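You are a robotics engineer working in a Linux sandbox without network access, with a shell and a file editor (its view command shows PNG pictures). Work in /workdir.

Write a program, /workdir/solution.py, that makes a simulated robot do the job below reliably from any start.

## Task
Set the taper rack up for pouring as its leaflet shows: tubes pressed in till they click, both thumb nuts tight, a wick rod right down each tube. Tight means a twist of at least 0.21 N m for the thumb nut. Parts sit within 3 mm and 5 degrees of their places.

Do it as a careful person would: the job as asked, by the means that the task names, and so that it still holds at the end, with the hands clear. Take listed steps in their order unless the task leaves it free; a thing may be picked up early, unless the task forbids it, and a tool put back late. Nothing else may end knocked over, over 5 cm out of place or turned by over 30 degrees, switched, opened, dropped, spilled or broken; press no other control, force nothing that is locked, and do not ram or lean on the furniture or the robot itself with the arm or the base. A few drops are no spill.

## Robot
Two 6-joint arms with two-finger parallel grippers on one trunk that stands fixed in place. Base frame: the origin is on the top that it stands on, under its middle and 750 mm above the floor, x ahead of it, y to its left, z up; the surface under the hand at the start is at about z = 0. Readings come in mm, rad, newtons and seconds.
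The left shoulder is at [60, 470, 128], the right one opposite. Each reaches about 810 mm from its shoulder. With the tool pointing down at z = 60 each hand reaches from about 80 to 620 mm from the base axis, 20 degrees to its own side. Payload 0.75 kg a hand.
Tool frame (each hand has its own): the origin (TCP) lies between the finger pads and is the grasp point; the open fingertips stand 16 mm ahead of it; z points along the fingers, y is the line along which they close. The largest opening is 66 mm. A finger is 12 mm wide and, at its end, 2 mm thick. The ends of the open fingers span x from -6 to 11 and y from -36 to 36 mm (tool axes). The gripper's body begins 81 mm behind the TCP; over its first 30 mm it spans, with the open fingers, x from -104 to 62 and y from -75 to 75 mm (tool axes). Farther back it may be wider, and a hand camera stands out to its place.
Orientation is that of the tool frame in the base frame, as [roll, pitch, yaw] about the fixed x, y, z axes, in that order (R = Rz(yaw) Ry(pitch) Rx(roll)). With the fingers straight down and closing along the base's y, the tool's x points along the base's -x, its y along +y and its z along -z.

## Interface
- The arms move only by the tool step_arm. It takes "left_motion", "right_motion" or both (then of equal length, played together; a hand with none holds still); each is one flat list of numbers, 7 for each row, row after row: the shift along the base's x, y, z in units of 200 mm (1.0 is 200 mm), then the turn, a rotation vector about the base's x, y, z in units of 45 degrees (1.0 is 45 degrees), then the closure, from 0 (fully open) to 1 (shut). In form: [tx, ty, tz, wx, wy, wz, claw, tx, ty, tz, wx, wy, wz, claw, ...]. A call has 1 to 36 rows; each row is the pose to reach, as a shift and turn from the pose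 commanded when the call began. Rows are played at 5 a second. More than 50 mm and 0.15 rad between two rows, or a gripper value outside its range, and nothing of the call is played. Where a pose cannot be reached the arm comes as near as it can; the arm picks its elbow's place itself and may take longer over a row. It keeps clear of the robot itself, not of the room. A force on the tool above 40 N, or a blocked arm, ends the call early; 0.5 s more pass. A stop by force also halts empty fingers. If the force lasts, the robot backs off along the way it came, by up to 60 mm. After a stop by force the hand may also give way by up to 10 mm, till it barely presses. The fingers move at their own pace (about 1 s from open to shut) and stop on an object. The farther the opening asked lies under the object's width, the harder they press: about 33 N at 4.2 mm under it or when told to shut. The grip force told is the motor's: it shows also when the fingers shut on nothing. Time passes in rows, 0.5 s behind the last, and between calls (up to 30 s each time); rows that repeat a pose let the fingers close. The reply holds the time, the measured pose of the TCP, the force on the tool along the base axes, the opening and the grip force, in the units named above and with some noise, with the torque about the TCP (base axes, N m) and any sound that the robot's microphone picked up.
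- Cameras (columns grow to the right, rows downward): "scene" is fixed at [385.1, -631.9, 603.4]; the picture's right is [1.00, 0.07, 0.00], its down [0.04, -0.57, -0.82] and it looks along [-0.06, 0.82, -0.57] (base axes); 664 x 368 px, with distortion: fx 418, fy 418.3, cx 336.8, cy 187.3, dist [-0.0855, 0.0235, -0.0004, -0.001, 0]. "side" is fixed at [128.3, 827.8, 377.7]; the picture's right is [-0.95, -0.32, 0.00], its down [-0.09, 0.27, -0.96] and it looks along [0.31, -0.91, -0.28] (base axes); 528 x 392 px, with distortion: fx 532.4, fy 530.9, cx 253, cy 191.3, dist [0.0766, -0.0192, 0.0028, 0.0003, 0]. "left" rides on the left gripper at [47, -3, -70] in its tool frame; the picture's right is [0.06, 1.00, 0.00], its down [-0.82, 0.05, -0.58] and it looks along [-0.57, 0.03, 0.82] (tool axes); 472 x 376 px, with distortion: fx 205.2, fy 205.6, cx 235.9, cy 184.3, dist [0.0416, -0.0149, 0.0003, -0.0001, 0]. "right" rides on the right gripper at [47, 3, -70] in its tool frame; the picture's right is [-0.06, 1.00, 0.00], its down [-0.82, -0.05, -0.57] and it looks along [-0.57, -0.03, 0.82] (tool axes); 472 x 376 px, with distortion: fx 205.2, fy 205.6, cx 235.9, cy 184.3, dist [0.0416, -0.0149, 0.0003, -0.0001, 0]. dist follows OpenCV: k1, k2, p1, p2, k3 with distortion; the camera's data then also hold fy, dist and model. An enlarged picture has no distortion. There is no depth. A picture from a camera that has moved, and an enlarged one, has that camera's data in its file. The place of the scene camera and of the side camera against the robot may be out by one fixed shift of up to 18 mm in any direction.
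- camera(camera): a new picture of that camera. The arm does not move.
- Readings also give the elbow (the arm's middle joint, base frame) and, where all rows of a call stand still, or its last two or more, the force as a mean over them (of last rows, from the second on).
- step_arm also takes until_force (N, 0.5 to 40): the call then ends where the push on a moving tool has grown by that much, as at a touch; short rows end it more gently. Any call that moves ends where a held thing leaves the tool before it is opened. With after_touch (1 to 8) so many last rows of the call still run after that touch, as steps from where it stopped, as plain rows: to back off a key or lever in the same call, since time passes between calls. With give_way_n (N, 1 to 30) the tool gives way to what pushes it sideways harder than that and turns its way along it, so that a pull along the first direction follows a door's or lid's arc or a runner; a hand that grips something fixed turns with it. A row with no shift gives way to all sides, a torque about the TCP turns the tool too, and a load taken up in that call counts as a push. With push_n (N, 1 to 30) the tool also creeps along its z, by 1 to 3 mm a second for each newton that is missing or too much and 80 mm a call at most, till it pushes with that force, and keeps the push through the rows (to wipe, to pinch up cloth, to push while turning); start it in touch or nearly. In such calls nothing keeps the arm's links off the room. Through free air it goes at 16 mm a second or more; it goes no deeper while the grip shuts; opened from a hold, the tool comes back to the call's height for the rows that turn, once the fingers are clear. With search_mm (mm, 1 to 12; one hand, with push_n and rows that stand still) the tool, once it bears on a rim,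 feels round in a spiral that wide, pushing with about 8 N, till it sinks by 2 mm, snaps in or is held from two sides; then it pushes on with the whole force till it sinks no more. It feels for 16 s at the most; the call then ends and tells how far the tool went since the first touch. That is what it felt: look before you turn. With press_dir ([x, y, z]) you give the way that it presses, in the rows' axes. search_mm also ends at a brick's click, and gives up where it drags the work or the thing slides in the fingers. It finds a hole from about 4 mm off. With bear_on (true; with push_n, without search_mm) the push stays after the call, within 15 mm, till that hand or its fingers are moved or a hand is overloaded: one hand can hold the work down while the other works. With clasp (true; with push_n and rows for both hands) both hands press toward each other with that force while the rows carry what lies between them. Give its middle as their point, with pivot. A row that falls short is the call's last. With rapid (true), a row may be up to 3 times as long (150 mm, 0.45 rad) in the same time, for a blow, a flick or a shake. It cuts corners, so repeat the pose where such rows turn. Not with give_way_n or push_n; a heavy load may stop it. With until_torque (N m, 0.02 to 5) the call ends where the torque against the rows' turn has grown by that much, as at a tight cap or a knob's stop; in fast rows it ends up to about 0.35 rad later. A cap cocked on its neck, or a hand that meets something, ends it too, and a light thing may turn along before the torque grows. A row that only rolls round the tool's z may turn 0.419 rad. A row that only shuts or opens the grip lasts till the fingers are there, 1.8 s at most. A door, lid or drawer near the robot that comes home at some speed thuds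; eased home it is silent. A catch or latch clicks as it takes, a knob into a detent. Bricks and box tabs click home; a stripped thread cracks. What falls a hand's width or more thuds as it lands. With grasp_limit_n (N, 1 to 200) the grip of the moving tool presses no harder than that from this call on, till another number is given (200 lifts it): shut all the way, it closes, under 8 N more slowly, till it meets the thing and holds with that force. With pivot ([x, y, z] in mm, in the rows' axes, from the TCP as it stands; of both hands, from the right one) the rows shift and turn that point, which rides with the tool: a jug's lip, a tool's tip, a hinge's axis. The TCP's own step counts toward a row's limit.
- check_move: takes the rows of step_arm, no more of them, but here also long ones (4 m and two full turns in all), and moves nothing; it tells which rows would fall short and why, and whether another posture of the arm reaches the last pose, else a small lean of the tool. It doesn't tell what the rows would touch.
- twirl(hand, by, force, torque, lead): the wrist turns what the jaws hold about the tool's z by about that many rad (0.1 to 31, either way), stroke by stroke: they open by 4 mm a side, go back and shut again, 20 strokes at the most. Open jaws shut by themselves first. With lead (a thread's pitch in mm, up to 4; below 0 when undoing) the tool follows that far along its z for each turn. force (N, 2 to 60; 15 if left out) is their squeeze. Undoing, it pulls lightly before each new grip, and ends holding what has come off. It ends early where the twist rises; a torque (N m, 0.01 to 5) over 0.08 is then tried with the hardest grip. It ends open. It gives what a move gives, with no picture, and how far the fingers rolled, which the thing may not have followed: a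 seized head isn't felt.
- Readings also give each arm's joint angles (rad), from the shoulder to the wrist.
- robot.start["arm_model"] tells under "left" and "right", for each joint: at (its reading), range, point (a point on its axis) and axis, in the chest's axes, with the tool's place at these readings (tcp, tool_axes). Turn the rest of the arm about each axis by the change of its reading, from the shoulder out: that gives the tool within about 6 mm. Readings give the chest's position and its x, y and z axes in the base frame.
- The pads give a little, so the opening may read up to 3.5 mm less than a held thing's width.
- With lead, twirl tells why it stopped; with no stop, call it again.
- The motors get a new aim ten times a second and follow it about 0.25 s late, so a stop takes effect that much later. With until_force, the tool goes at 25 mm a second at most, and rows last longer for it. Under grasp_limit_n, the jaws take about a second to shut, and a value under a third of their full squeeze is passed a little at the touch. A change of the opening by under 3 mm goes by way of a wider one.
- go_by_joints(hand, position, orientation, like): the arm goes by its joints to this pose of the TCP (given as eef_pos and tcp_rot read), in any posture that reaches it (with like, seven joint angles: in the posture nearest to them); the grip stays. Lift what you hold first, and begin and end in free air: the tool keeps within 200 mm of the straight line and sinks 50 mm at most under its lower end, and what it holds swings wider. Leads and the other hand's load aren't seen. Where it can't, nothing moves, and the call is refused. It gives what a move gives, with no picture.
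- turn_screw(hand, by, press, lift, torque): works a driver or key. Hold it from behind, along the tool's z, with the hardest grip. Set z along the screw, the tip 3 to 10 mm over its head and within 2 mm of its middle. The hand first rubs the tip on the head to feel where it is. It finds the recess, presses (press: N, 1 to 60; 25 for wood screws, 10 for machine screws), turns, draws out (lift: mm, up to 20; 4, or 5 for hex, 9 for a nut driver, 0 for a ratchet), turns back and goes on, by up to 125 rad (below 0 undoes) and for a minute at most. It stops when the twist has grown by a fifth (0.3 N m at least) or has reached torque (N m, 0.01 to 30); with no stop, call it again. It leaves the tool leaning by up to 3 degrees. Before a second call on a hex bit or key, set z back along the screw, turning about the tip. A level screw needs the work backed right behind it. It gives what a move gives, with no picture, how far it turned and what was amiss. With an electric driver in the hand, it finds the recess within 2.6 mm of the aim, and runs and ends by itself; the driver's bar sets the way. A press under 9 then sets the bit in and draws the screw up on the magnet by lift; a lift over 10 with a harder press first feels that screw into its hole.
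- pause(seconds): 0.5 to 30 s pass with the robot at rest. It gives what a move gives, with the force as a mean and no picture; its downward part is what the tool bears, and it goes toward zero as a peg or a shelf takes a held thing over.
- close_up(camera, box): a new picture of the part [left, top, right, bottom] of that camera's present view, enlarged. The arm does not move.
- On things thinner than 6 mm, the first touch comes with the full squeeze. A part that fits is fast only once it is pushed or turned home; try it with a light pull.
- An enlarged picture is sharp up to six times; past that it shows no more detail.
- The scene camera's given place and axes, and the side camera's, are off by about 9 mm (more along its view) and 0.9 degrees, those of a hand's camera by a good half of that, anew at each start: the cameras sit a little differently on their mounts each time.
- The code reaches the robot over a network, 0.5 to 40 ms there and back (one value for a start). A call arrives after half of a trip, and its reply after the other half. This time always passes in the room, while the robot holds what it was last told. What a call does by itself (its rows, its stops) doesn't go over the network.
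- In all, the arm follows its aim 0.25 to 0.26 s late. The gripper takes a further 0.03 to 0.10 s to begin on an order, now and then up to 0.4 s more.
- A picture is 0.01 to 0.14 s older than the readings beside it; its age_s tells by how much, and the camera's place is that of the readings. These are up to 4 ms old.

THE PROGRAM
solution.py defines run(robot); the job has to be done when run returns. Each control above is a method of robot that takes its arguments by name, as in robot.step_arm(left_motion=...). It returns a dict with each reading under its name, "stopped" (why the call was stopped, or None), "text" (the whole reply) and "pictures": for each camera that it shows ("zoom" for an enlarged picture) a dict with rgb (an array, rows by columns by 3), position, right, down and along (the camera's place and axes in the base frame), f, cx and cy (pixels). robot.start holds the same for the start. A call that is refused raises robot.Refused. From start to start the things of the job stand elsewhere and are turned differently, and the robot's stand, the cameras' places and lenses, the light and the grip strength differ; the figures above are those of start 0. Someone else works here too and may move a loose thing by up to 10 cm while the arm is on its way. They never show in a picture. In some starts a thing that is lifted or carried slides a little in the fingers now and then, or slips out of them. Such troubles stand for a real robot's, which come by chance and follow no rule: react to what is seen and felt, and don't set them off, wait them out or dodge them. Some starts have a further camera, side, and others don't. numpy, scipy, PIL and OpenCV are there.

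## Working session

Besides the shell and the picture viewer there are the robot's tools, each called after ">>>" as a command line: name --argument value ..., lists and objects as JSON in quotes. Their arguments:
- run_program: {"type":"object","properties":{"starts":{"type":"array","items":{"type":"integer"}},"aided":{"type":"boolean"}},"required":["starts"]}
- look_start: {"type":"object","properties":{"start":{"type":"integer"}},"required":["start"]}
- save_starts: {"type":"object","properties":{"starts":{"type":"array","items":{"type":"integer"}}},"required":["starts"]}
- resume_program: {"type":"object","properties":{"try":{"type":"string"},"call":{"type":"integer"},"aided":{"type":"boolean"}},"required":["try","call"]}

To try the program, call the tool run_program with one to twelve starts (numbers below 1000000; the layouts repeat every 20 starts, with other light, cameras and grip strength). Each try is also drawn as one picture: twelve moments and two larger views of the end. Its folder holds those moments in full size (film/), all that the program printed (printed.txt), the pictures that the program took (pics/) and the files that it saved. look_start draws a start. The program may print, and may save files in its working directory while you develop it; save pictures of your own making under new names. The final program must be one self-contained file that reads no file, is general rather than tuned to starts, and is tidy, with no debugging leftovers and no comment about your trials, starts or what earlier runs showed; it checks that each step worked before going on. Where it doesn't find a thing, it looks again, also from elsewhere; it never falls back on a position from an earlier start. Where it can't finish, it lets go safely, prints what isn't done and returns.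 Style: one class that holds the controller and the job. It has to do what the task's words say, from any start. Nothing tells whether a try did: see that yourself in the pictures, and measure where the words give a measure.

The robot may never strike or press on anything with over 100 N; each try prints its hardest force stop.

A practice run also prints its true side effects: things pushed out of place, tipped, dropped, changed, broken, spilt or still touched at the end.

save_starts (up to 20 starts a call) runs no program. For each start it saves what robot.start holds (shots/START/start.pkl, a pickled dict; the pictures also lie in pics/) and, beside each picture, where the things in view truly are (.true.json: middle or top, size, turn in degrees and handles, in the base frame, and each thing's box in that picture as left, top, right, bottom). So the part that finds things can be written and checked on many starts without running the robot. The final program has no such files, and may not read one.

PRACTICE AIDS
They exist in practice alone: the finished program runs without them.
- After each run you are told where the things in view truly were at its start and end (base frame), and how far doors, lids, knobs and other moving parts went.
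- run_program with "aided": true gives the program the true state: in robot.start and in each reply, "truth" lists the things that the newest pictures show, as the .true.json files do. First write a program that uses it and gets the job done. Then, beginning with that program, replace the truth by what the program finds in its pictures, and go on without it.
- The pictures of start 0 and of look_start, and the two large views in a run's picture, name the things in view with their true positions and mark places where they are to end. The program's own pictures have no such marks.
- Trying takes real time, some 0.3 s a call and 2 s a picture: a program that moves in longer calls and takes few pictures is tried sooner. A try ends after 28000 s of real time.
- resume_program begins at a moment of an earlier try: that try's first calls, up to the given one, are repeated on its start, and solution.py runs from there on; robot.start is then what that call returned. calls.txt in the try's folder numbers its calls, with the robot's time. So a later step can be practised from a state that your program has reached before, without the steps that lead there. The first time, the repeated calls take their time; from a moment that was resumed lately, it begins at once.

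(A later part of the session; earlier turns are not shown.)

```bash
cd /workdir; cat src/5job.py
```

```text
SAFE_HEIGHT = 160.0
TWIST_MARKS = (0.38, 0.34, 0.32, 0.3, 0.28, 0.26, 0.24, 0.23)  # N m beyond the wrist's friction; 0.21 counts as tight
PAD_MIDDLE = 2.5  # along the tool's x
SLID = spread(0, (40, 0, 0))  # a long thing that lies elsewhere along its own length still shows most of its edges
SURVEY = [(hand, 130, y, tilt) for hand, y in (('left', 230), ('right', -130)) for tilt in (0, 18, -12)]
FURTHER_SURVEY = [('left', 300, 300, 8), ('right', 300, -200, 8), ('left', 260, 90, 10), ('left', 150, 420, 5),
                  ('right', 150, -300, 5)]


class Job:
    """Controller of both arms, and the job. A step that goes amiss raises RuntimeError."""

    def __init__(self, robot):
        self.robot, self.reading = robot, robot.start
        self.tubes_in, self.trough_on, self.nuts_on, self.nuts_tight, self.rods_in = [], False, [], [], []
        self.latched, self.lost, self.vain_searches, self.area, self.leaflet = 0, {}, 0, None, None
        self.left, self.right = self.arms = [arm_of(robot.start, hand) for hand in ('left', 'right')]
        self.state, self.cov = np.zeros(20), np.diag(np.tile(FLAW_SPREAD, 2) ** 2)
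        self.rng, self.body = np.random.default_rng(0), robot_surface(self.arms)
        for k, arm in enumerate(self.arms):
            arm.flaws, arm.lens = slice(10 * k, 10 * k + 10), robot.start['pictures'][arm.hand]
            arm.claw, arm.way, arm.aim = 0.0, np.zeros(6), self.read(arm)[:3, :3]
            arm.load, arm.parked, arm.calibrated = None, False, False
            given = pose_of(arm.lens['position'], [arm.lens[key] for key in ('right', 'down', 'along')])
            arm.mount = inv(self.read(arm)) @ given
        self.things = []
        self.rack = self.new_thing('rack', rack_shape(), (135, 30, 20), np.pi)
        self.rod_block = self.new_thing('rod block', block_shape(40), (50, 50, 40), np.pi / 2)
        self.tube_block = self.new_thing('tube block', block_shape(22), (50, 50, 22), np.pi / 2)
        self.trough = self.new_thing('trough', trough_shape(), (130, 25, 10), np.pi)
        self.nuts = [self.new_thing('nut', nut_shape(), (14, 14, 15), 0.1) for _ in POSTS]
        for block, part, top in ((self.tube_block, TUBE, 107), (self.rod_block, ROD, 134)):
            block.part, block.slots = part, [(*slot, top) for slot in SLOTS]
            block.filled = list(block.slots)

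    def new_thing(self, name, shape, size, period):
        """A thing on the table; its x, y and yaw join the arms' flaws in the Kalman filter's state."""
        first = len(self.state)
        self.state, self.cov = np.pad(self.state, (0, 3)), np.pad(self.cov, (0, 3))
        self.things.append(SimpleNamespace(name=name, shape=shape, size=size, period=period, part=None, filled=[],
                                           pose=None, focus=size[2], index=slice(first, first + 3)))
        return self.things[-1]

    # Readings

    def call(self, name, **arguments):
        try:
            reply = getattr(self.robot, name)(**arguments)
        except self.robot.Refused as refusal:
            raise RuntimeError(f'the robot refused a call: {refusal}') from refusal
        if 'left_eef_pos' in reply:
            self.reading = reply
        heard = str(reply.get('heard'))
        self.latched += heard.count('snap') - heard.count('pop')
        return reply

    def sense(self, arm, name):
        return np.array(self.reading[f'{arm.hand}_{name}'])

    def angles(self, arm):
        return self.sense(arm, 'joint angles')[JOINTS]

    def read(self, arm):
        return pose(self.sense(arm, 'eef_pos'), Rotation.from_euler('xyz', self.sense(arm, 'tcp_rot')).as_matrix())

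    def error(self, arm, angles):
        """How far the tool truly lies from where it is read, as far as the pictures have shown."""
        tool, jacobian = forward(arm, angles)
        return apart(tool, forward(arm, angles + flaw_effects(jacobian) @ self.state[arm.flaws])[0])

    def tool(self, arm):
        return nudged(self.read(arm), self.error(arm, self.angles(arm)))

    # Motion. Friction leaves each joint a dead band behind its command; arm.way tells on which side.

    def angles_for(self, arm, goal):
        rounding = apart(self.read(arm), forward(arm, self.angles(arm))[0])
        angles = posture(arm, goal)[0]
        for _ in range(3):
            angles = solve(arm, nudged(goal, rounding - self.error(arm, angles)), angles)[0]
        return angles

    def play(self, arm, twists, **options):
        """One row for each twist. Keeps track of the commanded axes, and of what the fingers hold."""
        rows, before = [np.r_[twist[3:] / 200, twist[:3] / (45 * DEG), arm.claw] for twist in twists], self.read(arm)
        reply = self.call('step_arm', **{f'{arm.hand}_motion': np.ravel(rows).tolist()}, **options)
        reset = 'now the measured' in (reply['stopped'] or '')
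        arm.aim = self.read(arm)[:3, :3] if reset else turn(twists[-1][:3]) @ arm.aim
        if arm.load and self.sense(arm, 'finger_gap') < arm.load.part.width - 6:
            name, arm.load = arm.load.part.name, None
            self.lost[name] = (before + self.read(arm))[:3, 3] / 2 * (1, 1, 0)
            raise RuntimeError(f'the {name} has left the fingers')
        return reply

    def step(self, arm, twists, **options):
        """Plays turns and shifts from the commanded pose, with further rows where a step is too long."""
        path = [np.zeros(6)]
        for twist in twists:
            change = twist - path[-1]
            count = 1 + int(max(np.linalg.norm(change[:3]) / 0.145, np.linalg.norm(change[3:]) / 48))
            path += list(np.linspace(path[-1], twist, count + 1)[1:])
        return self.play(arm, path[1:37], **options)

    def glide(self, arm, end, pace, **options):
        """A straight, eased move of the TCP to these joint angles, led by the joints' dead bands."""
        start = self.angles(arm)
        first, jacobian = forward(arm, start)
        before, lead = first, arm.way * dead_band(jacobian)
        whole = apart(first, forward(arm, end)[0])
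        count = int(min(30, 1 + max(np.linalg.norm(whole[3:]) / pace, np.linalg.norm(whole[:3]) / 0.085)))
        way, twists = arm.way, []
        for part in np.r_[np.arange(1, count + 1) / count, 1]:
            part = part * part * (3 - 2 * part)
            there, jacobian = forward(arm, start + part * (end - start))
            there[:3, 3] = first[:3, 3] + part * whole[3:]
            way = np.clip(way + np.linalg.lstsq(jacobian, apart(before, there), rcond=None)[0] / 0.002, -1, 1)
            twists.append(apart(first, there) + jacobian @ (way * dead_band(jacobian) - lead))
            before = there
        arm.way, arm.parked = way, False
        reply = self.step(arm, twists, **options)
        if 'left the tool' in (reply['stopped'] or '') and not arm.load:
            return self.glide(arm, end, pace, **options)
        if not (options and reply['stopped']) and np.linalg.norm(apart(self.read(arm), there)[3:]) > 30:
            raise RuntimeError('the arm does not get where it should')
        return reply

    def travel(self, arm, goal, pace=28.0, **options):
        start, end = self.angles(arm), self.angles_for(arm, goal)
        if np.linalg.norm(end - start) > 2.6:
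            self.glide(arm, (start + end) / 2, pace, **options)
        return self.glide(arm, end, pace, **options)

    def tip(self, arm):
        """The end of the fingers or of what they hold, in tool axes."""
        return carry(arm.load.held, arm.load.part.tip) if arm.load else 16 * UP

    def aloft(self, arm, goal):
        """The pose over this one at which the hand and its load pass above everything, however they turn."""
        tip = self.tip(arm)
        return leaned(arm, raised(goal, max(0, SAFE_HEIGHT + np.linalg.norm(tip) - goal[2, 3])), tip)

    def rise(self, arm):
        """Up into the free air. Rows could drive a nearly straight elbow against its stop, so that is bent first."""
        if self.angles(arm)[ELBOW] < 0.45:
            self.take_aim(arm, 570)
        if self.tool(arm)[2, 3] - np.linalg.norm(self.tip(arm)) < SAFE_HEIGHT - 15:
            self.travel(arm, self.aloft(arm, self.tool(arm)))

    def other(self, arm):
        return self.right if arm is self.left else self.left

    def park(self, arm):
        if not arm.parked:
            self.rise(arm)
            side = np.sign(arm.shoulder[1])
            self.travel(arm, pose((290, 400 * side, 280), tool_axes(-20 * DEG * side)))
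            arm.parked = True

    def fly(self, arm, goal, **options):
        """Up, across and down to a pose, with the other arm out of the way."""
        self.park(self.other(arm))
        self.rise(arm)
        via = self.aloft(arm, goal)
        reply = self.travel(arm, via)
        return self.travel(arm, goal, 16, **options) if np.abs(via - goal).max() > 1e-6 else reply

    def approach(self, arm, goal):
        """Straight to a pose if the hand is close to it, else through the free air above."""
        off = apart(self.tool(arm), goal)
        if np.linalg.norm(off[3:5]) < 15 and np.linalg.norm(off[:3]) < 0.3:
            return self.travel(arm, goal, 12)
        return self.fly(arm, goal)

    def settle(self, arm, goal, points, tolerance=0.5):
        """Brings points of the tool (tool axes) over their goals. Each try comes in slowly and from the side
        that the joints turn from on the way down, so that their friction acts alike every time."""
        down = np.where(self.angles_for(arm, raised(goal, -10)) > self.angles_for(arm, goal), 1, -1)
        down[SHOULDER] = 1
        for gain in (1, 1, 0.8, 0.6) + 8 * (0.45,):
            here, jacobian = forward(arm, self.angles(arm))
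            band = dead_band(jacobian)
            angles = self.angles(arm) + gain * (self.angles_for(arm, goal) - self.angles(arm)) + (down - arm.way) * band
            reply = self.step(arm, [apart(here, forward(arm, angles - down * (2 * band + 0.016) * share)[0])
                                    for share in (1, 1, 0.7, 0.45, 0.25, 0.1, 0, 0)])
            arm.way = down
            if reply['stopped'] or self.sense(arm, 'ft_force')[2] > 8:
                raise RuntimeError('the hand met something in its way')
            miss = np.atleast_2d(carry(self.tool(arm), points) - carry(goal, points))
            if np.linalg.norm(miss[:, :2], axis=1).max() < tolerance and np.abs(miss[:, 2]).max() < 1 + 2 * tolerance:
                return
            tolerance *= 1.12
        raise RuntimeError('the hand does not come to rest where it should')

    def relax(self, arm):
        """Takes the command back to the middle of the dead bands, so that the arm does not creep while the hand works."""
        jacobian = forward(arm, self.angles(arm))[1]
        self.step(arm, [-jacobian @ (arm.way * dead_band(jacobian))])
        arm.way = np.zeros(6)

    def sink(self, arm, depth, force, pace=1.5):
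        """Straight down, till the push has grown by force; tells whether it has."""
        depths = np.linspace(0, depth, min(35, int(depth / pace) + 1) + 1)[1:]
        return bool(self.step(arm, [np.r_[np.zeros(5), -z] for z in depths], until_force=force)['stopped'])

    def descend(self, arm, path, force):
        """Follows tool poses downward; tells whether it got through. The joints' friction can stop a move
        too, so only a stop without headway counts."""
        for _ in range(6):
            here = self.tool(arm)
            ahead = [apart(here, there) for there in path if there[2, 3] < here[2, 3] - 2][:12]
            if not ahead:
                return True
            if self.step(arm, ahead, until_force=force)['stopped'] and here[2, 3] - self.tool(arm)[2, 3] < 6:
                break
        return self.tool(arm)[2, 3] < path[-1][2, 3] + 6

    def take_aim(self, arm, most=600):
        """Commands a pose just above the one that is read, so that the commanded axes are known exactly."""
        goal = leaned(arm, raised(self.read(arm), 8), self.tip(arm), most)
        self.call('go_by_joints', hand=arm.hand, position=goal[:3, 3].tolist(),
                  orientation=Rotation.from_matrix(goal[:3, :3]).as_euler('xyz').tolist(),
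                  like=np.insert(posture(arm, goal)[0], 2, 0).tolist())
        arm.aim, arm.way = goal[:3, :3], np.zeros(6)

    def roll(self, arm, angle, pace, **options):
        """Turns the last joint alone, clockwise as the hand sees it."""
        angles = np.linspace(0, angle, int(abs(angle) / pace) + 2)[1:]
        return self.play(arm, [np.r_[arm.aim[:, 2] * wrap(part), 0, 0, 0] for part in angles], **options)

    def jaws(self, arm, gap, **options):
        arm.claw = float(np.clip(1 - gap / 66, 0, 1))
        if self.step(arm, [np.zeros(6)] * 2, **options)['stopped'] and gap > 0:
            self.step(arm, [np.zeros(6)] * 2)

    # Seeing

    def shoot(self, arm, points=None):
        """A picture of the hand's camera; given points in the base frame, an enlarged one round them."""
        if points is None:
            picture = self.call('camera', camera=arm.hand)['pictures'][arm.hand]
        else:
            size = np.array(arm.lens['rgb'].shape[1::-1])
            spots = np.clip(pixels(arm.lens, carry(inv(self.tool(arm) @ arm.mount), points)), 0, size)
            half = size * np.clip(((np.ptp(spots, axis=0) + 24) / size).max(), 1 / 6, 0.6) / 2
            middle = np.clip((spots.min(0) + spots.max(0)) / 2, half, size - half)
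            corners = np.r_[middle - half, middle + half].astype(int).tolist()
            picture = self.call('close_up', camera=arm.hand, box=corners)['pictures']['zoom']
        shot = dict(picture, image=picture['rgb'].astype(np.float32), zoom=picture['f'] / arm.lens['f'],
                    arm=arm, read=self.read(arm), angles=self.angles(arm))
        shot['mask'], shot['camera'] = finger_mask(shot, arm.mount, self.sense(arm, 'finger_gap')), self.camera(shot)
        return shot

    def camera(self, shot):
        return nudged(shot['read'], self.error(shot['arm'], shot['angles'])) @ shot['arm'].mount

    def fit(self, shape, expected, covs, shots, blockers=()):
        """The best fit of a shape near its expected pose in camera axes: pose, share of edges found, information.
        Each further covariance allows for a mishap, and its fit counts only if it is clearly better."""
        best = None
        for cov in covs:
            starts = [expected] + search(shape, expected, cov, shots[0], blockers, self.rng)
            fit = max((refine(shape, start, expected, cov, shots[:1], blockers) for start in starts), key=lambda fit: fit[1])
            if len(shots) > 1:
                fit = refine(shape, fit[0], expected, cov, shots, blockers)
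            if best is None or fit[1] > best[1] + 0.05:
                best = fit
        return best

    def calibrate(self, arm):
        """Finds how the camera sits on the hand from the outline of the open fingers."""
        tips = carry(self.tool(arm), [(8, -45, 16), (8, 45, 16), (-10, 0, -10)])
        shots = [dict(shot, mask=shot['mask'] & False) for shot in (self.shoot(arm), self.shoot(arm, tips))]
        cov = adjoint(arm.mount) @ spread(0.4, (4, 4, 8)) @ adjoint(arm.mount).T
        seen, share, _ = self.fit(finger_shape(66), inv(arm.mount), [cov], shots)
        if share > 0.7:
            arm.mount = inv(seen)
        return share > 0.7

    def where(self, thing):
        return flat(*self.state[thing.index])

    def whole(self, thing):
        """A thing's shape with the solids of the parts that stand in it."""
        shape = thing.shape
        for slot in thing.filled:
            shape = joined(shape, thing.part.shape, slot, False)
        return shape

    def known(self, but=None):
        return [thing for thing in self.things if thing is not but and thing.pose is not None]

    def extent(self, thing):
        return carry(self.where(thing), surface(self.whole(thing)[1]))

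    def blockers(self, shot, but=None):
        """What may hide edges in a shot: solids, their pose in camera axes, and a margin."""
        arm, to_camera = shot['arm'], inv(self.camera(shot))
        found = [(self.whole(thing)[1], to_camera @ self.where(thing), 1.0) for thing in self.known(but)]
        return found + ([(arm.load.part.shape[1], inv(arm.mount) @ arm.load.held, 1.5)] if arm.load else [])

    def suppose(self, thing, place, doubt):
        """Starts a thing's estimate afresh."""
        self.state[thing.index] = place
        self.cov[thing.index, :] = self.cov[:, thing.index] = 0
        self.cov[thing.index, thing.index] = np.diag(np.square(doubt))

    def locate(self, thing, shots):
        """Fits a thing in shots from one pose, and learns its place and the arm's flaws from that."""
        arm, where = shots[0]['arm'], self.where(thing)
        camera, jacobian = self.camera(shots[0]), forward(arm, shots[0]['angles'])[1]
        from_tool = adjoint(inv(where) @ pose(shots[0]['read'][:3, 3]))
        effect = np.zeros((6, len(self.state)))
        effect[:, arm.flaws] = -from_tool @ jacobian @ flaw_effects(jacobian)
        effect[:, thing.index] = adjoint(pose(axes=where[:3, :3].T))[:, [3, 4, 2]]
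        cov = effect @ self.cov @ effect.T + from_tool @ spread(0.2, 0.7) @ from_tool.T
        expected = inv(camera) @ where
        covs = [cov, cov + SLID] if thing.period > 2 else [cov]
        seen, share, information = self.fit(self.whole(thing), expected, covs, shots, self.blockers(shots[0], thing))
        change = twist_of(inv(expected) @ seen)
        if share < 0.55 or change @ np.linalg.solve(cov, change) > 45:
            return False
        self.state = self.state + self.cov @ effect.T @ np.linalg.solve(cov, change)
        gain = np.linalg.solve(np.eye(6) + information @ cov, information)
        self.cov = self.cov - self.cov @ effect.T @ gain @ effect @ self.cov
        thing.pose = self.camera(shots[0]) @ seen
        return True

    def look(self, arm, thing, focus=None):
        """Locates a thing from where the hand is; returns the shots, or None if it is not where it was."""
        self.cov[thing.index, thing.index] += np.diag([2, 2, 0.015]) ** 2
        shots = [self.shoot(arm), self.shoot(arm, self.extent(thing) if focus is None else focus)]
        return shots if self.locate(thing, shots) else None

    def spot(self, shape, expected, covs, shots, but=None):
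        """Pose of a part in the base frame, and the share of its edges found."""
        camera = self.camera(shots[0])
        seen, share, _ = self.fit(shape, inv(camera) @ expected, covs, shots, self.blockers(shots[0], but))
        return camera @ seen, share

    def standing(self, block, shots):
        """The parts that stand in a block, as (slot, pose), the clearest first."""
        filled, found, lean = block.filled, [], 1.5 if block.part is ROD else 0.7
        for slot in block.slots:
            cov = about(UP * (block.size[2] - slot[2]), spread((lean, lean, 0.01), (0.6, 0.6, 0.5)))
            block.filled = [other for other in block.slots if other != slot]
            where, share = self.spot(block.part.shape, block.pose @ pose(slot), [cov], shots)
            if share > 0.54 and (block.part is not ROD or shows_colour(shots[-1], ROD, where)):
                found.append((share, slot, where))
        block.filled = filled
        return [entry[1:] for entry in sorted(found, key=lambda entry: -entry[0])]

    def view(self, arm, point, distance, azimuth, tilt=0.0):
        """Brings a point into the free part of the hand's picture, leaning as little as the reach allows."""
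        axes, aim = tool_axes(azimuth, tilt), arm.mount[:3, 3] + distance * unit(np.array([-0.2, 0, 1]))
        goal = leaned(arm, pose(point - axes @ aim, axes), aim, 570)
        if not arm.load:
            self.rise(arm)
            arm.claw = 0.0
        self.fly(arm, self.aloft(arm, goal))

    def view_thing(self, arm, thing):
        x, y, yaw = self.state[thing.index]
        point = np.array([x, y, thing.focus])
        azimuth = bearing(arm, point)
        if thing.period > 2:
            azimuth += wrap(yaw + np.pi / 2 - azimuth, np.pi)
        self.view(arm, point, 240, azimuth)

    def nearest_arm(self, point):
        return min(self.arms, key=lambda arm: reach(arm, point))

    def overview(self, hand, x, y, tilt):
        arm, axes = getattr(self, hand), tool_axes(0, tilt * DEG)
        self.rise(arm)
        self.travel(arm, leaned(arm, pose(np.array([x, y, 400]) - axes @ arm.mount[:3, 3], axes)))
        return self.shoot(arm)

    def room_round(self, thing, point):
        """Level distance from a point to the nearest known thing but this one."""
        return min([footprint_gap(other, self.where(other), [point])[0] for other in self.known(thing)], default=np.inf)

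    def pick_out(self, thing, shots, arm=None):
        """Takes a close look at the likeliest sightings of a thing till one fits it."""
        tried = []
        for _, x, y, yaw in sorted((seen for shot in shots for seen in sightings(shot, self.camera(shot), thing)), reverse=True):
            point = np.array([x, y, 0])
            if len(tried) == 3 or any(np.hypot(x - u, y - v) < 25 for u, v in tried) or self.room_round(thing, point) < 12:
                continue
            tried.append((x, y))
            looker, doubt = arm or self.nearest_arm(point), 8 if thing.name == 'nut' else 20
            self.suppose(thing, (x, y, yaw), (doubt, doubt, 0.12))
            self.view_thing(looker, thing)
            shot, known = self.shoot(looker), (self.state.copy(), self.cov.copy())
            if self.locate(thing, [shot]) and self.room_round(thing, self.where(thing)[:3, 3]) > 8:
                parts = self.standing(thing, [shot, self.shoot(looker, self.extent(thing))]) if thing.filled else []
                if 2 * len(parts) >= len(thing.filled):
                    thing.home = self.where(thing)
                    return True
            (self.state, self.cov), thing.pose = known, None
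        return False

    def find(self, thing, shots=(), arm=None):
        """Finds a thing in the given shots, or else in new ones from above the whole table."""
        thing.pose = None
        if self.pick_out(thing, shots, arm):
            return
        for hand, *place in SURVEY + FURTHER_SURVEY:
            self.park(self.other(getattr(self, hand)))
            if self.pick_out(thing, [self.overview(hand, *place)], arm):
                return
        raise RuntimeError(f'the {thing.name} is not to be seen')

    def inspect(self, arm, thing):
        """Close shots of a thing, after finding it again if it has been moved."""
        for _ in range(3):
            if thing.pose is not None:
                self.view_thing(arm, thing)
                shots = self.look(arm, thing)
                if shots:
                    return shots
            point = self.where(thing)[:3, 3]
            self.view(arm, point, 400, bearing(arm, point))
            self.find(thing, [self.shoot(arm)], arm)
        raise RuntimeError(f'the {thing.name} does not show clearly')

    def survey(self):
        shots = []
        for arm in self.arms:
            self.rise(arm)
        for hand, *place in SURVEY:
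            shots.append(self.overview(hand, *place))
            arm = shots[-1]['arm']
            if not arm.calibrated:
                arm.calibrated = self.calibrate(arm)
        self.leaflet = leaflet_pose(shots)
        self.find(self.rack, shots, self.left)
        self.inspect(self.right, self.rack)
        self.find(self.rod_block, shots[3:], self.right)
        self.find(self.tube_block, shots[:3], self.left)
        self.find(self.trough, shots)
        for nut in self.nuts:
            try:
                self.find(nut, shots)
            except RuntimeError as mishap:
                print(f'Left for later: {mishap}.')
        self.area = np.percentile(np.vstack([self.extent(thing) for thing in self.known()])[:, :2], (0, 100), 0)
```

```bash
cd /workdir; cat src/6steps.py
```

```text
    # Planning where the hand goes

    def obstacles(self, but=None, axis=None):
        """Points on the robot, the leaflet and the things, but for one thing and for what is gripped at an upright axis."""
        points = np.vstack([self.body] + [self.extent(thing) for thing in self.known(but)])
        if self.leaflet is not None:
            sheet = on_leaflet(list(itertools.product(range(-210, 211, 12), range(0, 301, 10))))
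            points = np.vstack([points, carry(self.leaflet, sheet)])
        return points if axis is None else points[np.linalg.norm(points[:, :2] - axis[:2], axis=1) > 13]

    def best_pose(self, arm, poses, gap, points, most=580, height=0):
        """Of (cost, pose) pairs, the cheapest one that the arm reaches, also that much higher, with room for the hand."""
        best = np.inf, None
        for cost, goal in sorted(poses, key=lambda pair: pair[0]):
            length = stretch(arm, raised(goal, height))
            cost += max(0, length - 555) / 40
            if length < most and cost < best[0]:
                near = points[np.linalg.norm(points - goal[:3, 3], axis=1) < 230]
                room = min(clearance(raised(goal, z), gap, near) for z in (0, 12, 30, 60))
                cost += max(0, 9 - room) / 3 + 10 * (room < 1)
                if cost < best[0]:
                    angles, miss = posture(arm, goal)
                    cost += 3 * max(0, 0.4 - angles[WRIST])
                    if miss < 1 and angles[ELBOW] < 2.75 and cost < best[0]:
                        best = cost, goal
        return best

    def around(self, arm, point, tilts, span=150):
        """(cost, pose) pairs for the TCP at a point, facing all ways, with these tilts in degrees."""
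        return [(abs(off) / 120 + tilt / 40, pose(point, tool_axes(bearing(arm, point) + off * DEG, tilt * DEG)))
                for tilt in tilts for off in range(-span, span + 1, 10)]

    def facing(self, arm, poses):
        """(cost, pose) pairs that favour the camera's side of the hand turned toward the shoulder."""
        return [(abs(wrap(heading(-goal[:3, 0]) - bearing(arm, goal[:3, 3]))) / 2, goal) for goal in poses]

    def upright(self, arm, goal, seat):
        """The tool pose nearest to goal that holds the part along the seat's z with its tip at the seat."""
        axis = goal[:3, :3] @ arm.load.held[:3, 2]
        axes = turn(unit(np.cross(axis, seat[:3, 2])) * np.arccos(min(1, axis @ seat[:3, 2]))) @ goal[:3, :3]
        return pose(seat[:3, 3] - axes @ self.tip(arm), axes)

    # Gripping and carrying

    def grasp(self, arm, goal, gap, part, where, thing=None, doubt=spread(0.6, 1.8)):
        """Comes down on a part that is at pose where, shuts the fingers and checks what they hold."""
        grip, low = inv(where) @ goal, carry(goal, 16 * UP)[2] < 12
        hold = grip[:3, 3] if thing else UP * grip[2, 3]
        arm.claw = 1 - gap / 66
        self.approach(arm, leaned(arm, raised(goal, 45)))
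        shots, cov = [self.shoot(arm), self.shoot(arm, carry(where, surface(part.shape[1])))], about(hold, doubt)
        seen, share = self.spot(part.shape, where, [cov, cov + SLID] if part is TROUGH else [cov], shots, thing)
        if share < 0.45 or np.linalg.norm(carry(seen, hold) - carry(where, hold)) > 5 * np.sqrt(doubt[3, 3]):
            raise RuntimeError(f'the {part.name} is no longer where it was seen')
        goal = pose(carry(seen, grip[:3, 3]), turn(UP * apart(where, seen)[2]) @ goal[:3, :3])
        self.settle(arm, leaned(arm, raised(goal, 34)), (0, 0, 0), 1.0)
        stopped, miss = self.travel(arm, goal, 6, until_force=10)['stopped'], apart(goal, self.tool(arm))[3:]
        if stopped and miss[2] > 4:
            raise RuntimeError('the fingers met something on the way down')
        if np.linalg.norm(miss[:2]) > 2.5 and not stopped and not low:
            self.settle(arm, goal, (0, 0, 0), 1.3)
        self.jaws(arm, 0, grasp_limit_n=200)
        if not part.width - 5.5 < self.sense(arm, 'finger_gap') < part.width + 2:
            raise RuntimeError(f'the fingers did not shut on the {part.name}')
        held = inv(self.tool(arm)) @ seen
        held[1, 3] -= carry(held, hold)[1]
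        arm.load = SimpleNamespace(part=part, held=held, source=self.tool(arm), tries=0)

    def lift(self, arm, height):
        self.travel(arm, leaned(arm, raised(self.tool(arm), height), self.tip(arm), 595), 7)

    def carrier(self):
        return next((arm for arm in self.arms if arm.load), None)

    def check_load(self, arm, shots, cov, swing=7):
        """Measures how the part lies in the fingers, where it may have slid, or swung by some degrees."""
        load, to_part = arm.load, adjoint(inv(arm.load.held))
        cov = about(inv(load.held)[:3, 3], cov)
        covs = [cov, cov + to_part @ spread((0, swing, 0), (6, 0, 9)) @ to_part.T]
        seen, share, _ = self.fit(load.part.shape, inv(arm.mount) @ load.held, covs, shots)
        if share > 0.45:
            load.held = arm.mount @ seen

    def check_lean(self, arm):
        """Shows a tube or rod to the other hand's camera: from the side its lean in the fingers is plain to see."""
        load, other, side = arm.load, self.other(arm), np.sign(arm.shoulder[1])
        self.fly(arm, self.aloft(arm, pose((290, 90 * side, 0), tool_axes(0, lean_of(load.held)))))
        where, axes = self.tool(arm) @ load.held, tool_axes(side * np.pi / 2, 35 * DEG)
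        middle, other.claw = carry(where, load.part.middle), 0.0
        self.travel(other, pose(middle + (0, -290 * side, 70) - axes @ other.mount[:3, 3], axes))
        shots = [self.shoot(other), self.shoot(other, middle + surface([drum(0, 0, -70, 70, 35)]))]
        to_part = adjoint(inv(load.held))
        seen, share = self.spot(load.part.shape, where, [to_part @ spread((0.7, 6, 0.3), 4) @ to_part.T], shots[::-1])
        if share > 0.4:
            load.held = pose(axes=turn([0, lean_of(inv(self.tool(arm)) @ seen) - lean_of(load.held), 0])) @ load.held

    def shoot_load(self, arm):
        return self.shoot(arm, carry(self.tool(arm) @ arm.load.held, surface(arm.load.part.shape[1])))

    def release(self, arm, gap, height=45):
        arm.load = None
        self.jaws(arm, gap)
        self.lift(arm, height)

    def set_down(self, arm, goal, height=15):
        """Lowers the load toward a tool pose till it stands on something, and lets go. Returns the part's pose."""
        self.fly(arm, leaned(arm, raised(goal, height + 5), self.tip(arm)), until_force=8)
        self.settle(arm, raised(goal, height), self.tip(arm), 1.0)
        self.sink(arm, height + 13, 5)
        where = self.tool(arm) @ arm.load.held
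        self.release(arm, min(66, arm.load.part.width + 14))
        return where

    def free_places(self, arms):
        """Places on the table with room all round and in easy reach of these arms, the best first."""
        points = np.vstack([self.obstacles(), *self.lost.values()])
        places = np.array([(x, y, 0) for x in range(140, 381, 30) for y in np.arange(*self.area[:, 1] + (80, -80), 30)])
        room = np.array([(np.linalg.norm(points[:, :2] - place[:2], axis=1) - points[:, 2] * 0.7).min() for place in places])
        lengths = np.array([reach(arm, places) for arm in arms])
        merit = np.minimum(room, 70) - np.maximum(np.abs(lengths - 400) - 130, 0).sum(0) - lengths.sum(0) / 100
        return places[np.argsort(-merit)]

    # The rack: drawn a little toward the robot where its posts or holes are out of easy reach

    def on_rack(self, x, z):
        return self.rack.pose @ pose((x, 0, z))

    def add_to_rack(self, part, x, z):
        self.rack.shape = joined(self.rack.shape, part.shape, (x, 0, z))

    def look_at_rack(self, arm, focus=None):
        shots = self.look(arm, self.rack, focus)
        if not shots:
            self.inspect(arm, self.rack)
            raise RuntimeError('the rack was not where it had been seen')
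        return shots

    def check_seat(self, arm, part, x, z, cov):
        """The pose of a part that should sit on the rack at x and z, or None if it does not show near there."""
        seat = self.on_rack(x, z)
        corners = surface(part.shape[1])
        corners = corners[corners[:, 2] > -40]
        shots = [self.shoot(arm), self.shoot(arm, carry(seat, np.vstack([corners + 25 * UP, 1.5 * corners])))]
        where, share = self.spot(part.shape, seat, [cov], shots[::-1])
        shown = shows_colour(shots[1], part, where) if part is ROD else share > (0.68 if part is TUBE else 0.5)
        return where if shown else None

    def strain(self, where):
        """By how much the work on a rack that stands there lies beyond the arms' easy reach."""
        posts, holes = (carry(where, [(x, 0, 0) for x in xs]) for xs in (POSTS, HOLES))
        rods = self.where(self.rod_block)[:3, 3]
        far = [np.min([reach(arm, posts) for arm in self.arms], 0).max(), reach(self.left, holes).max(),
               np.min([np.maximum(reach(arm, holes), reach(arm, rods)) for arm in self.arms], 0).max()]
        return np.maximum(np.array(far) - (527, 605, 700), 0) @ (2, 1, 1)

    def plan_swing(self):
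        """The post to draw and the rack's pose once it has swung round its other end; None to leave the rack."""
        rack, here, points = self.rack, self.where(self.rack), self.obstacles(but=self.rack)
        points = np.vstack([points, carry(self.where(self.trough), [(0, -45, 0), (0, 45, 0)])])
        gap = footprint_gap(rack, here, points).min()
        plans = [(self.strain(here) - 30, None)]
        for x, way in itertools.product(POSTS, (-1, 1)):
            heel = here @ pose((-1.1 * x, 0, 0))
            for angle in range(2, 29):
                there = heel @ flat(0, 0, way * angle * DEG) @ inv(heel) @ here
                off, room = apart(rack.home, there), footprint_gap(rack, there, points).min()
                if room < min(gap, 4) or np.linalg.norm(off[3:]) > 65 or abs(off[2]) > 26 * DEG:
                    break
                cost = 0.3 * angle + 0.8 * max(0, min(gap, 20) - room) + 25 * (np.linalg.norm(off[3:]) > 43)
                plans.append((self.strain(there) + cost, (x, there)))
        return min(plans, key=lambda plan: plan[0])[1]

    def plan_post(self, arm, x):
        point = self.on_rack(x, 46)[:3, 3]
        return self.best_pose(arm, self.around(arm, point, range(10, 46, 5), 90), 44, self.obstacles(axis=point), height=45)

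    def swing_rack(self):
        rack = self.rack
        for _ in range(3):
            plan = self.plan_swing()
            if plan is None:
                return
            arm = min(self.arms, key=lambda arm: self.plan_post(arm, plan[0])[0])
            self.inspect(arm, rack)
            x, place = self.plan_swing() or plan
            pick = self.plan_post(arm, x)[1]
            if pick is None:
                return
            self.grasp(arm, pick, 44, SimpleNamespace(name='rack', shape=rack.shape, width=16), rack.pose, rack)
            held, arm.load = arm.load.held, None
            goal = raised(place @ inv(held), 2)
            for _ in range(3):
                left = apart(self.tool(arm), goal)
                if np.linalg.norm(left[3:5]) < 4 or self.step(arm, np.linspace(0 * left, left, 16)[1:], until_force=25)['stopped']:
                    break
            change = apart(self.where(rack), self.tool(arm) @ held)[[3, 4, 2]]
            self.suppose(rack, self.state[rack.index] + change, (8, 8, 0.08))
            self.release(arm, 60)
            self.inspect(arm, rack)

    # Parts that have fallen

    def scan(self, part, point, distance, radius):
        """Likely poses of a fallen part round a point, as (score, pose), and the two shots that show them."""
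        arm, size, shots = self.nearest_arm(point), radius + np.ptp(part.profile[:, 0]) / 2, []
        for side in (-1, 1):
            self.view(arm, point, distance, bearing(arm, point) + side * 35 * DEG, 15 * DEG)
            shots.append(self.shoot(arm, point + surface([box([-size] * 3, (size, size, 0))]) if size < 120 else None))
        bodies = [(self.whole(thing)[1], self.where(thing)) for thing in self.known()]
        if size >= 120:
            self.leaflet = leaflet_pose(shots, self.leaflet)
        if self.leaflet is not None:
            bodies.append(([box((0, -215, 0), (300, 215, 265))], self.leaflet))
        return resting_poses(part, shots, bodies, point, radius + abs(part.skin[0, 2] - part.middle[2]), self.rng), shots

    def confirm(self, part, point):
        """The pose of a fallen part that shows clearly from both sides near a point, else None."""
        found, shots = self.scan(part, point, 230, 25)
        faint, least, doubt, shifts = (0.23, 0.68, 2, (0, 3, -3)) if part is NUT else (0.17, 0.62, 3, (0,))
        best, cov = (least, None), about(part.middle, spread((3, 3, 0.01), doubt))
        for score, where in (entry for entry in found[:5] if entry[0] > faint):
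            starts = [flat(x, y) @ where for x in shifts for y in shifts]
            fits = [[self.spot(part.shape, start, [cov], [shot]) for start in starts] for shot in shots]
            fits = [max(tries, key=lambda fit: fit[1]) for tries in fits]
            again = [self.spot(part.shape, fit[0], [cov], [shot]) for fit, shot in zip(fits[::-1], shots)]
            (one, first), (two, second) = (max(pair, key=lambda fit: fit[1]) for pair in zip(fits, again))
            share = (first + second + min(first, second)) / 3 + score - found[0][0]
            if share > best[0]:
                best = share, one @ twisted(twist_of(inv(one) @ two) / 2)
        return best[1]

    def seek(self, part, everywhere):
        """The pose of a fallen part, looked for where it was lost and then all over the table; None if unseen."""
        start, tried = self.lost.get(part.name, np.r_[self.area.mean(0), 0]), []
        points = [np.array([x, y, 0]) for x in (130, 280, 430) for y in np.linspace(*self.area[:, 1], 5)]
        points = sorted(points, key=lambda point: np.linalg.norm(point - start)) * (everywhere and self.vain_searches < 2)
        for point in [start] + points:
            limit, faint = (len(tried) + 3, 0.13) if point is start else (len(tried) + 2, 0.22)
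            for score, where in self.scan(part, point, 350, 150)[0]:
                middle = carry(where, part.middle)
                if score > faint and len(tried) < limit and all(np.linalg.norm((middle - other)[:2]) > 25 for other in tried):
                    tried.append(middle)
                    where = self.confirm(part, middle)
                    if where is not None:
                        self.lost[part.name] = carry(where, part.middle) * (1, 1, 0)
                        return where
        self.vain_searches += everywhere
        return None

    def grips(self, part, where, lean, hold, gap, rolls=range(0, 360, 12)):
        """(cost, pose) pairs for the hand across a part that lies anyhow. lean: the tool's tilt were the part upright.
        The fingertips stay above the part's underside, and the hand above the table and among the job's things."""
        where, found = along(where[:3, 3], where[:3, 2]), []
        point = carry(where, UP * hold)
        floor = point[2] - part.width / 2 * np.hypot(*where[:2, 2]) - 20 * max(0, abs(where[2, 2]) - 0.7)
        for roll in rolls:
            axes = where[:3, :3] @ tool_axes(roll * DEG, lean * DEG)
            if axes[2, 2] < -0.7:
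                ends = [(x, y, 16) for x in (-4, 7) for y in (-gap / 2, gap / 2)] @ axes.T
                back = max(10 * (part is NUT), (max(floor, 0) + 0.5 - point[2] - ends[:, 2].min()) / -axes[2, 2])
                goal = pose(point - axes @ (2, 0, back), axes)
                corners = hand_corners(goal)
                beyond = np.r_[corners[:, :2] - self.area[1], self.area[0] - corners[:, :2] - (200, 0)].max()
                if back < 14 and corners[:, 2].min() > 6:
                    found.append((max(0, beyond) / 15 + 3 * abs(axes[2, 1]) + back / 14, goal))
        return found

    def plan_grip(self, arm, part, where, choices):
        """Cost and tool pose of the best grip on a fallen part, of choices of (cost, lean, hold)."""
        gap = part.width + 16
        poses = [(cost + more + abs(wrap(heading(-goal[:3, 0]) - bearing(arm, goal[:3, 3]))) / 4, goal)
                 for cost, lean, hold in choices for more, goal in self.grips(part, where, lean, hold, gap)]
        return self.best_pose(arm, poses, gap, self.obstacles(), 590, 45)

    def pick_up(self, arm, part, where, goal):
        self.grasp(arm, goal, part.width + 16, part, where, doubt=spread((1.5, 1.5, 0.01), 3))
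        arm.load.source = None
        self.lift(arm, 45)

    def plan_shift(self, part, where):
        """Cost, arm and tool pose for taking a fallen part anyhow: a nut nearly along its axis, others across it."""
        choices = [(abs(lean) / 5 if part is NUT else abs(abs(lean) - 90) / 20, lean, hold)
                   for lean in range(-145, 146, 5 if part is NUT else 15) for hold in part.holds]
        plans = [(*self.plan_grip(arm, part, where, choices), arm) for arm in self.arms]
        return min(plans, key=lambda plan: plan[0] + reach(plan[2], where[:3, 3]) / 200)

    def lay_down(self, arm, taker, choice=None):
        """Sets the load on a free place: a nut as upright as the hand can lean, a tube or rod on its side, and
        so that the arm taker can grip it there, from above or with this choice of (lean, hold)."""
        part, held, points = arm.load.part, arm.load.held, self.obstacles()
        lean, poses = lean_of(held), []
        tilt = np.clip(lean if part is NUT else lean - np.sign(lean) * np.pi / 2, -38 * DEG, 38 * DEG)

        def trouble(grips):
            return min(12, self.best_pose(taker, grips, part.width + 16, points, 570, 45)[0])

        for place in self.free_places([arm, taker])[:16]:
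            from_above = 0 if choice else trouble(self.around(taker, place + 20 * UP, [0]))
            for off in range(-160, 161, 20):
                goal = pose(axes=tool_axes(bearing(arm, place) + off * DEG, tilt))
                goal = pose(place - np.r_[carry(goal @ held, part.middle)[:2], underside(part, goal @ held)]) @ goal
                ends = carry(goal @ held, np.linspace(*part.profile[[0, -1], 0], 7)[:, None] * UP) * (1, 1, 0)
                cost = abs(off) / 120 + max(0, 45 - np.linalg.norm((points[:, None] - ends)[..., :2], axis=2).min()) / 5
                if choice:
                    lying = along(ends[0] + UP * part.width / 2, unit(ends[0] - ends[-1]))
                    cost += trouble(self.grips(part, lying, *choice, part.width + 16, (0, 180)))
                poses.append((cost + from_above, goal))
        goal = self.best_pose(arm, poses, part.width + 14, points, 590, 45)[1]
        if goal is None:
            raise RuntimeError(f'there is no place to set the {part.name} down')
        self.lost[part.name] = carry(goal @ held, part.middle) * (1, 1, 0)
        return self.set_down(arm, goal)

    def put_back(self, arm):
        """Returns the load to where it stood, or lays it down if it was picked up from a fall."""
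        if arm.load.source is None:
            self.lay_down(arm, arm)
        else:
            self.set_down(arm, arm.load.source, 40)
```

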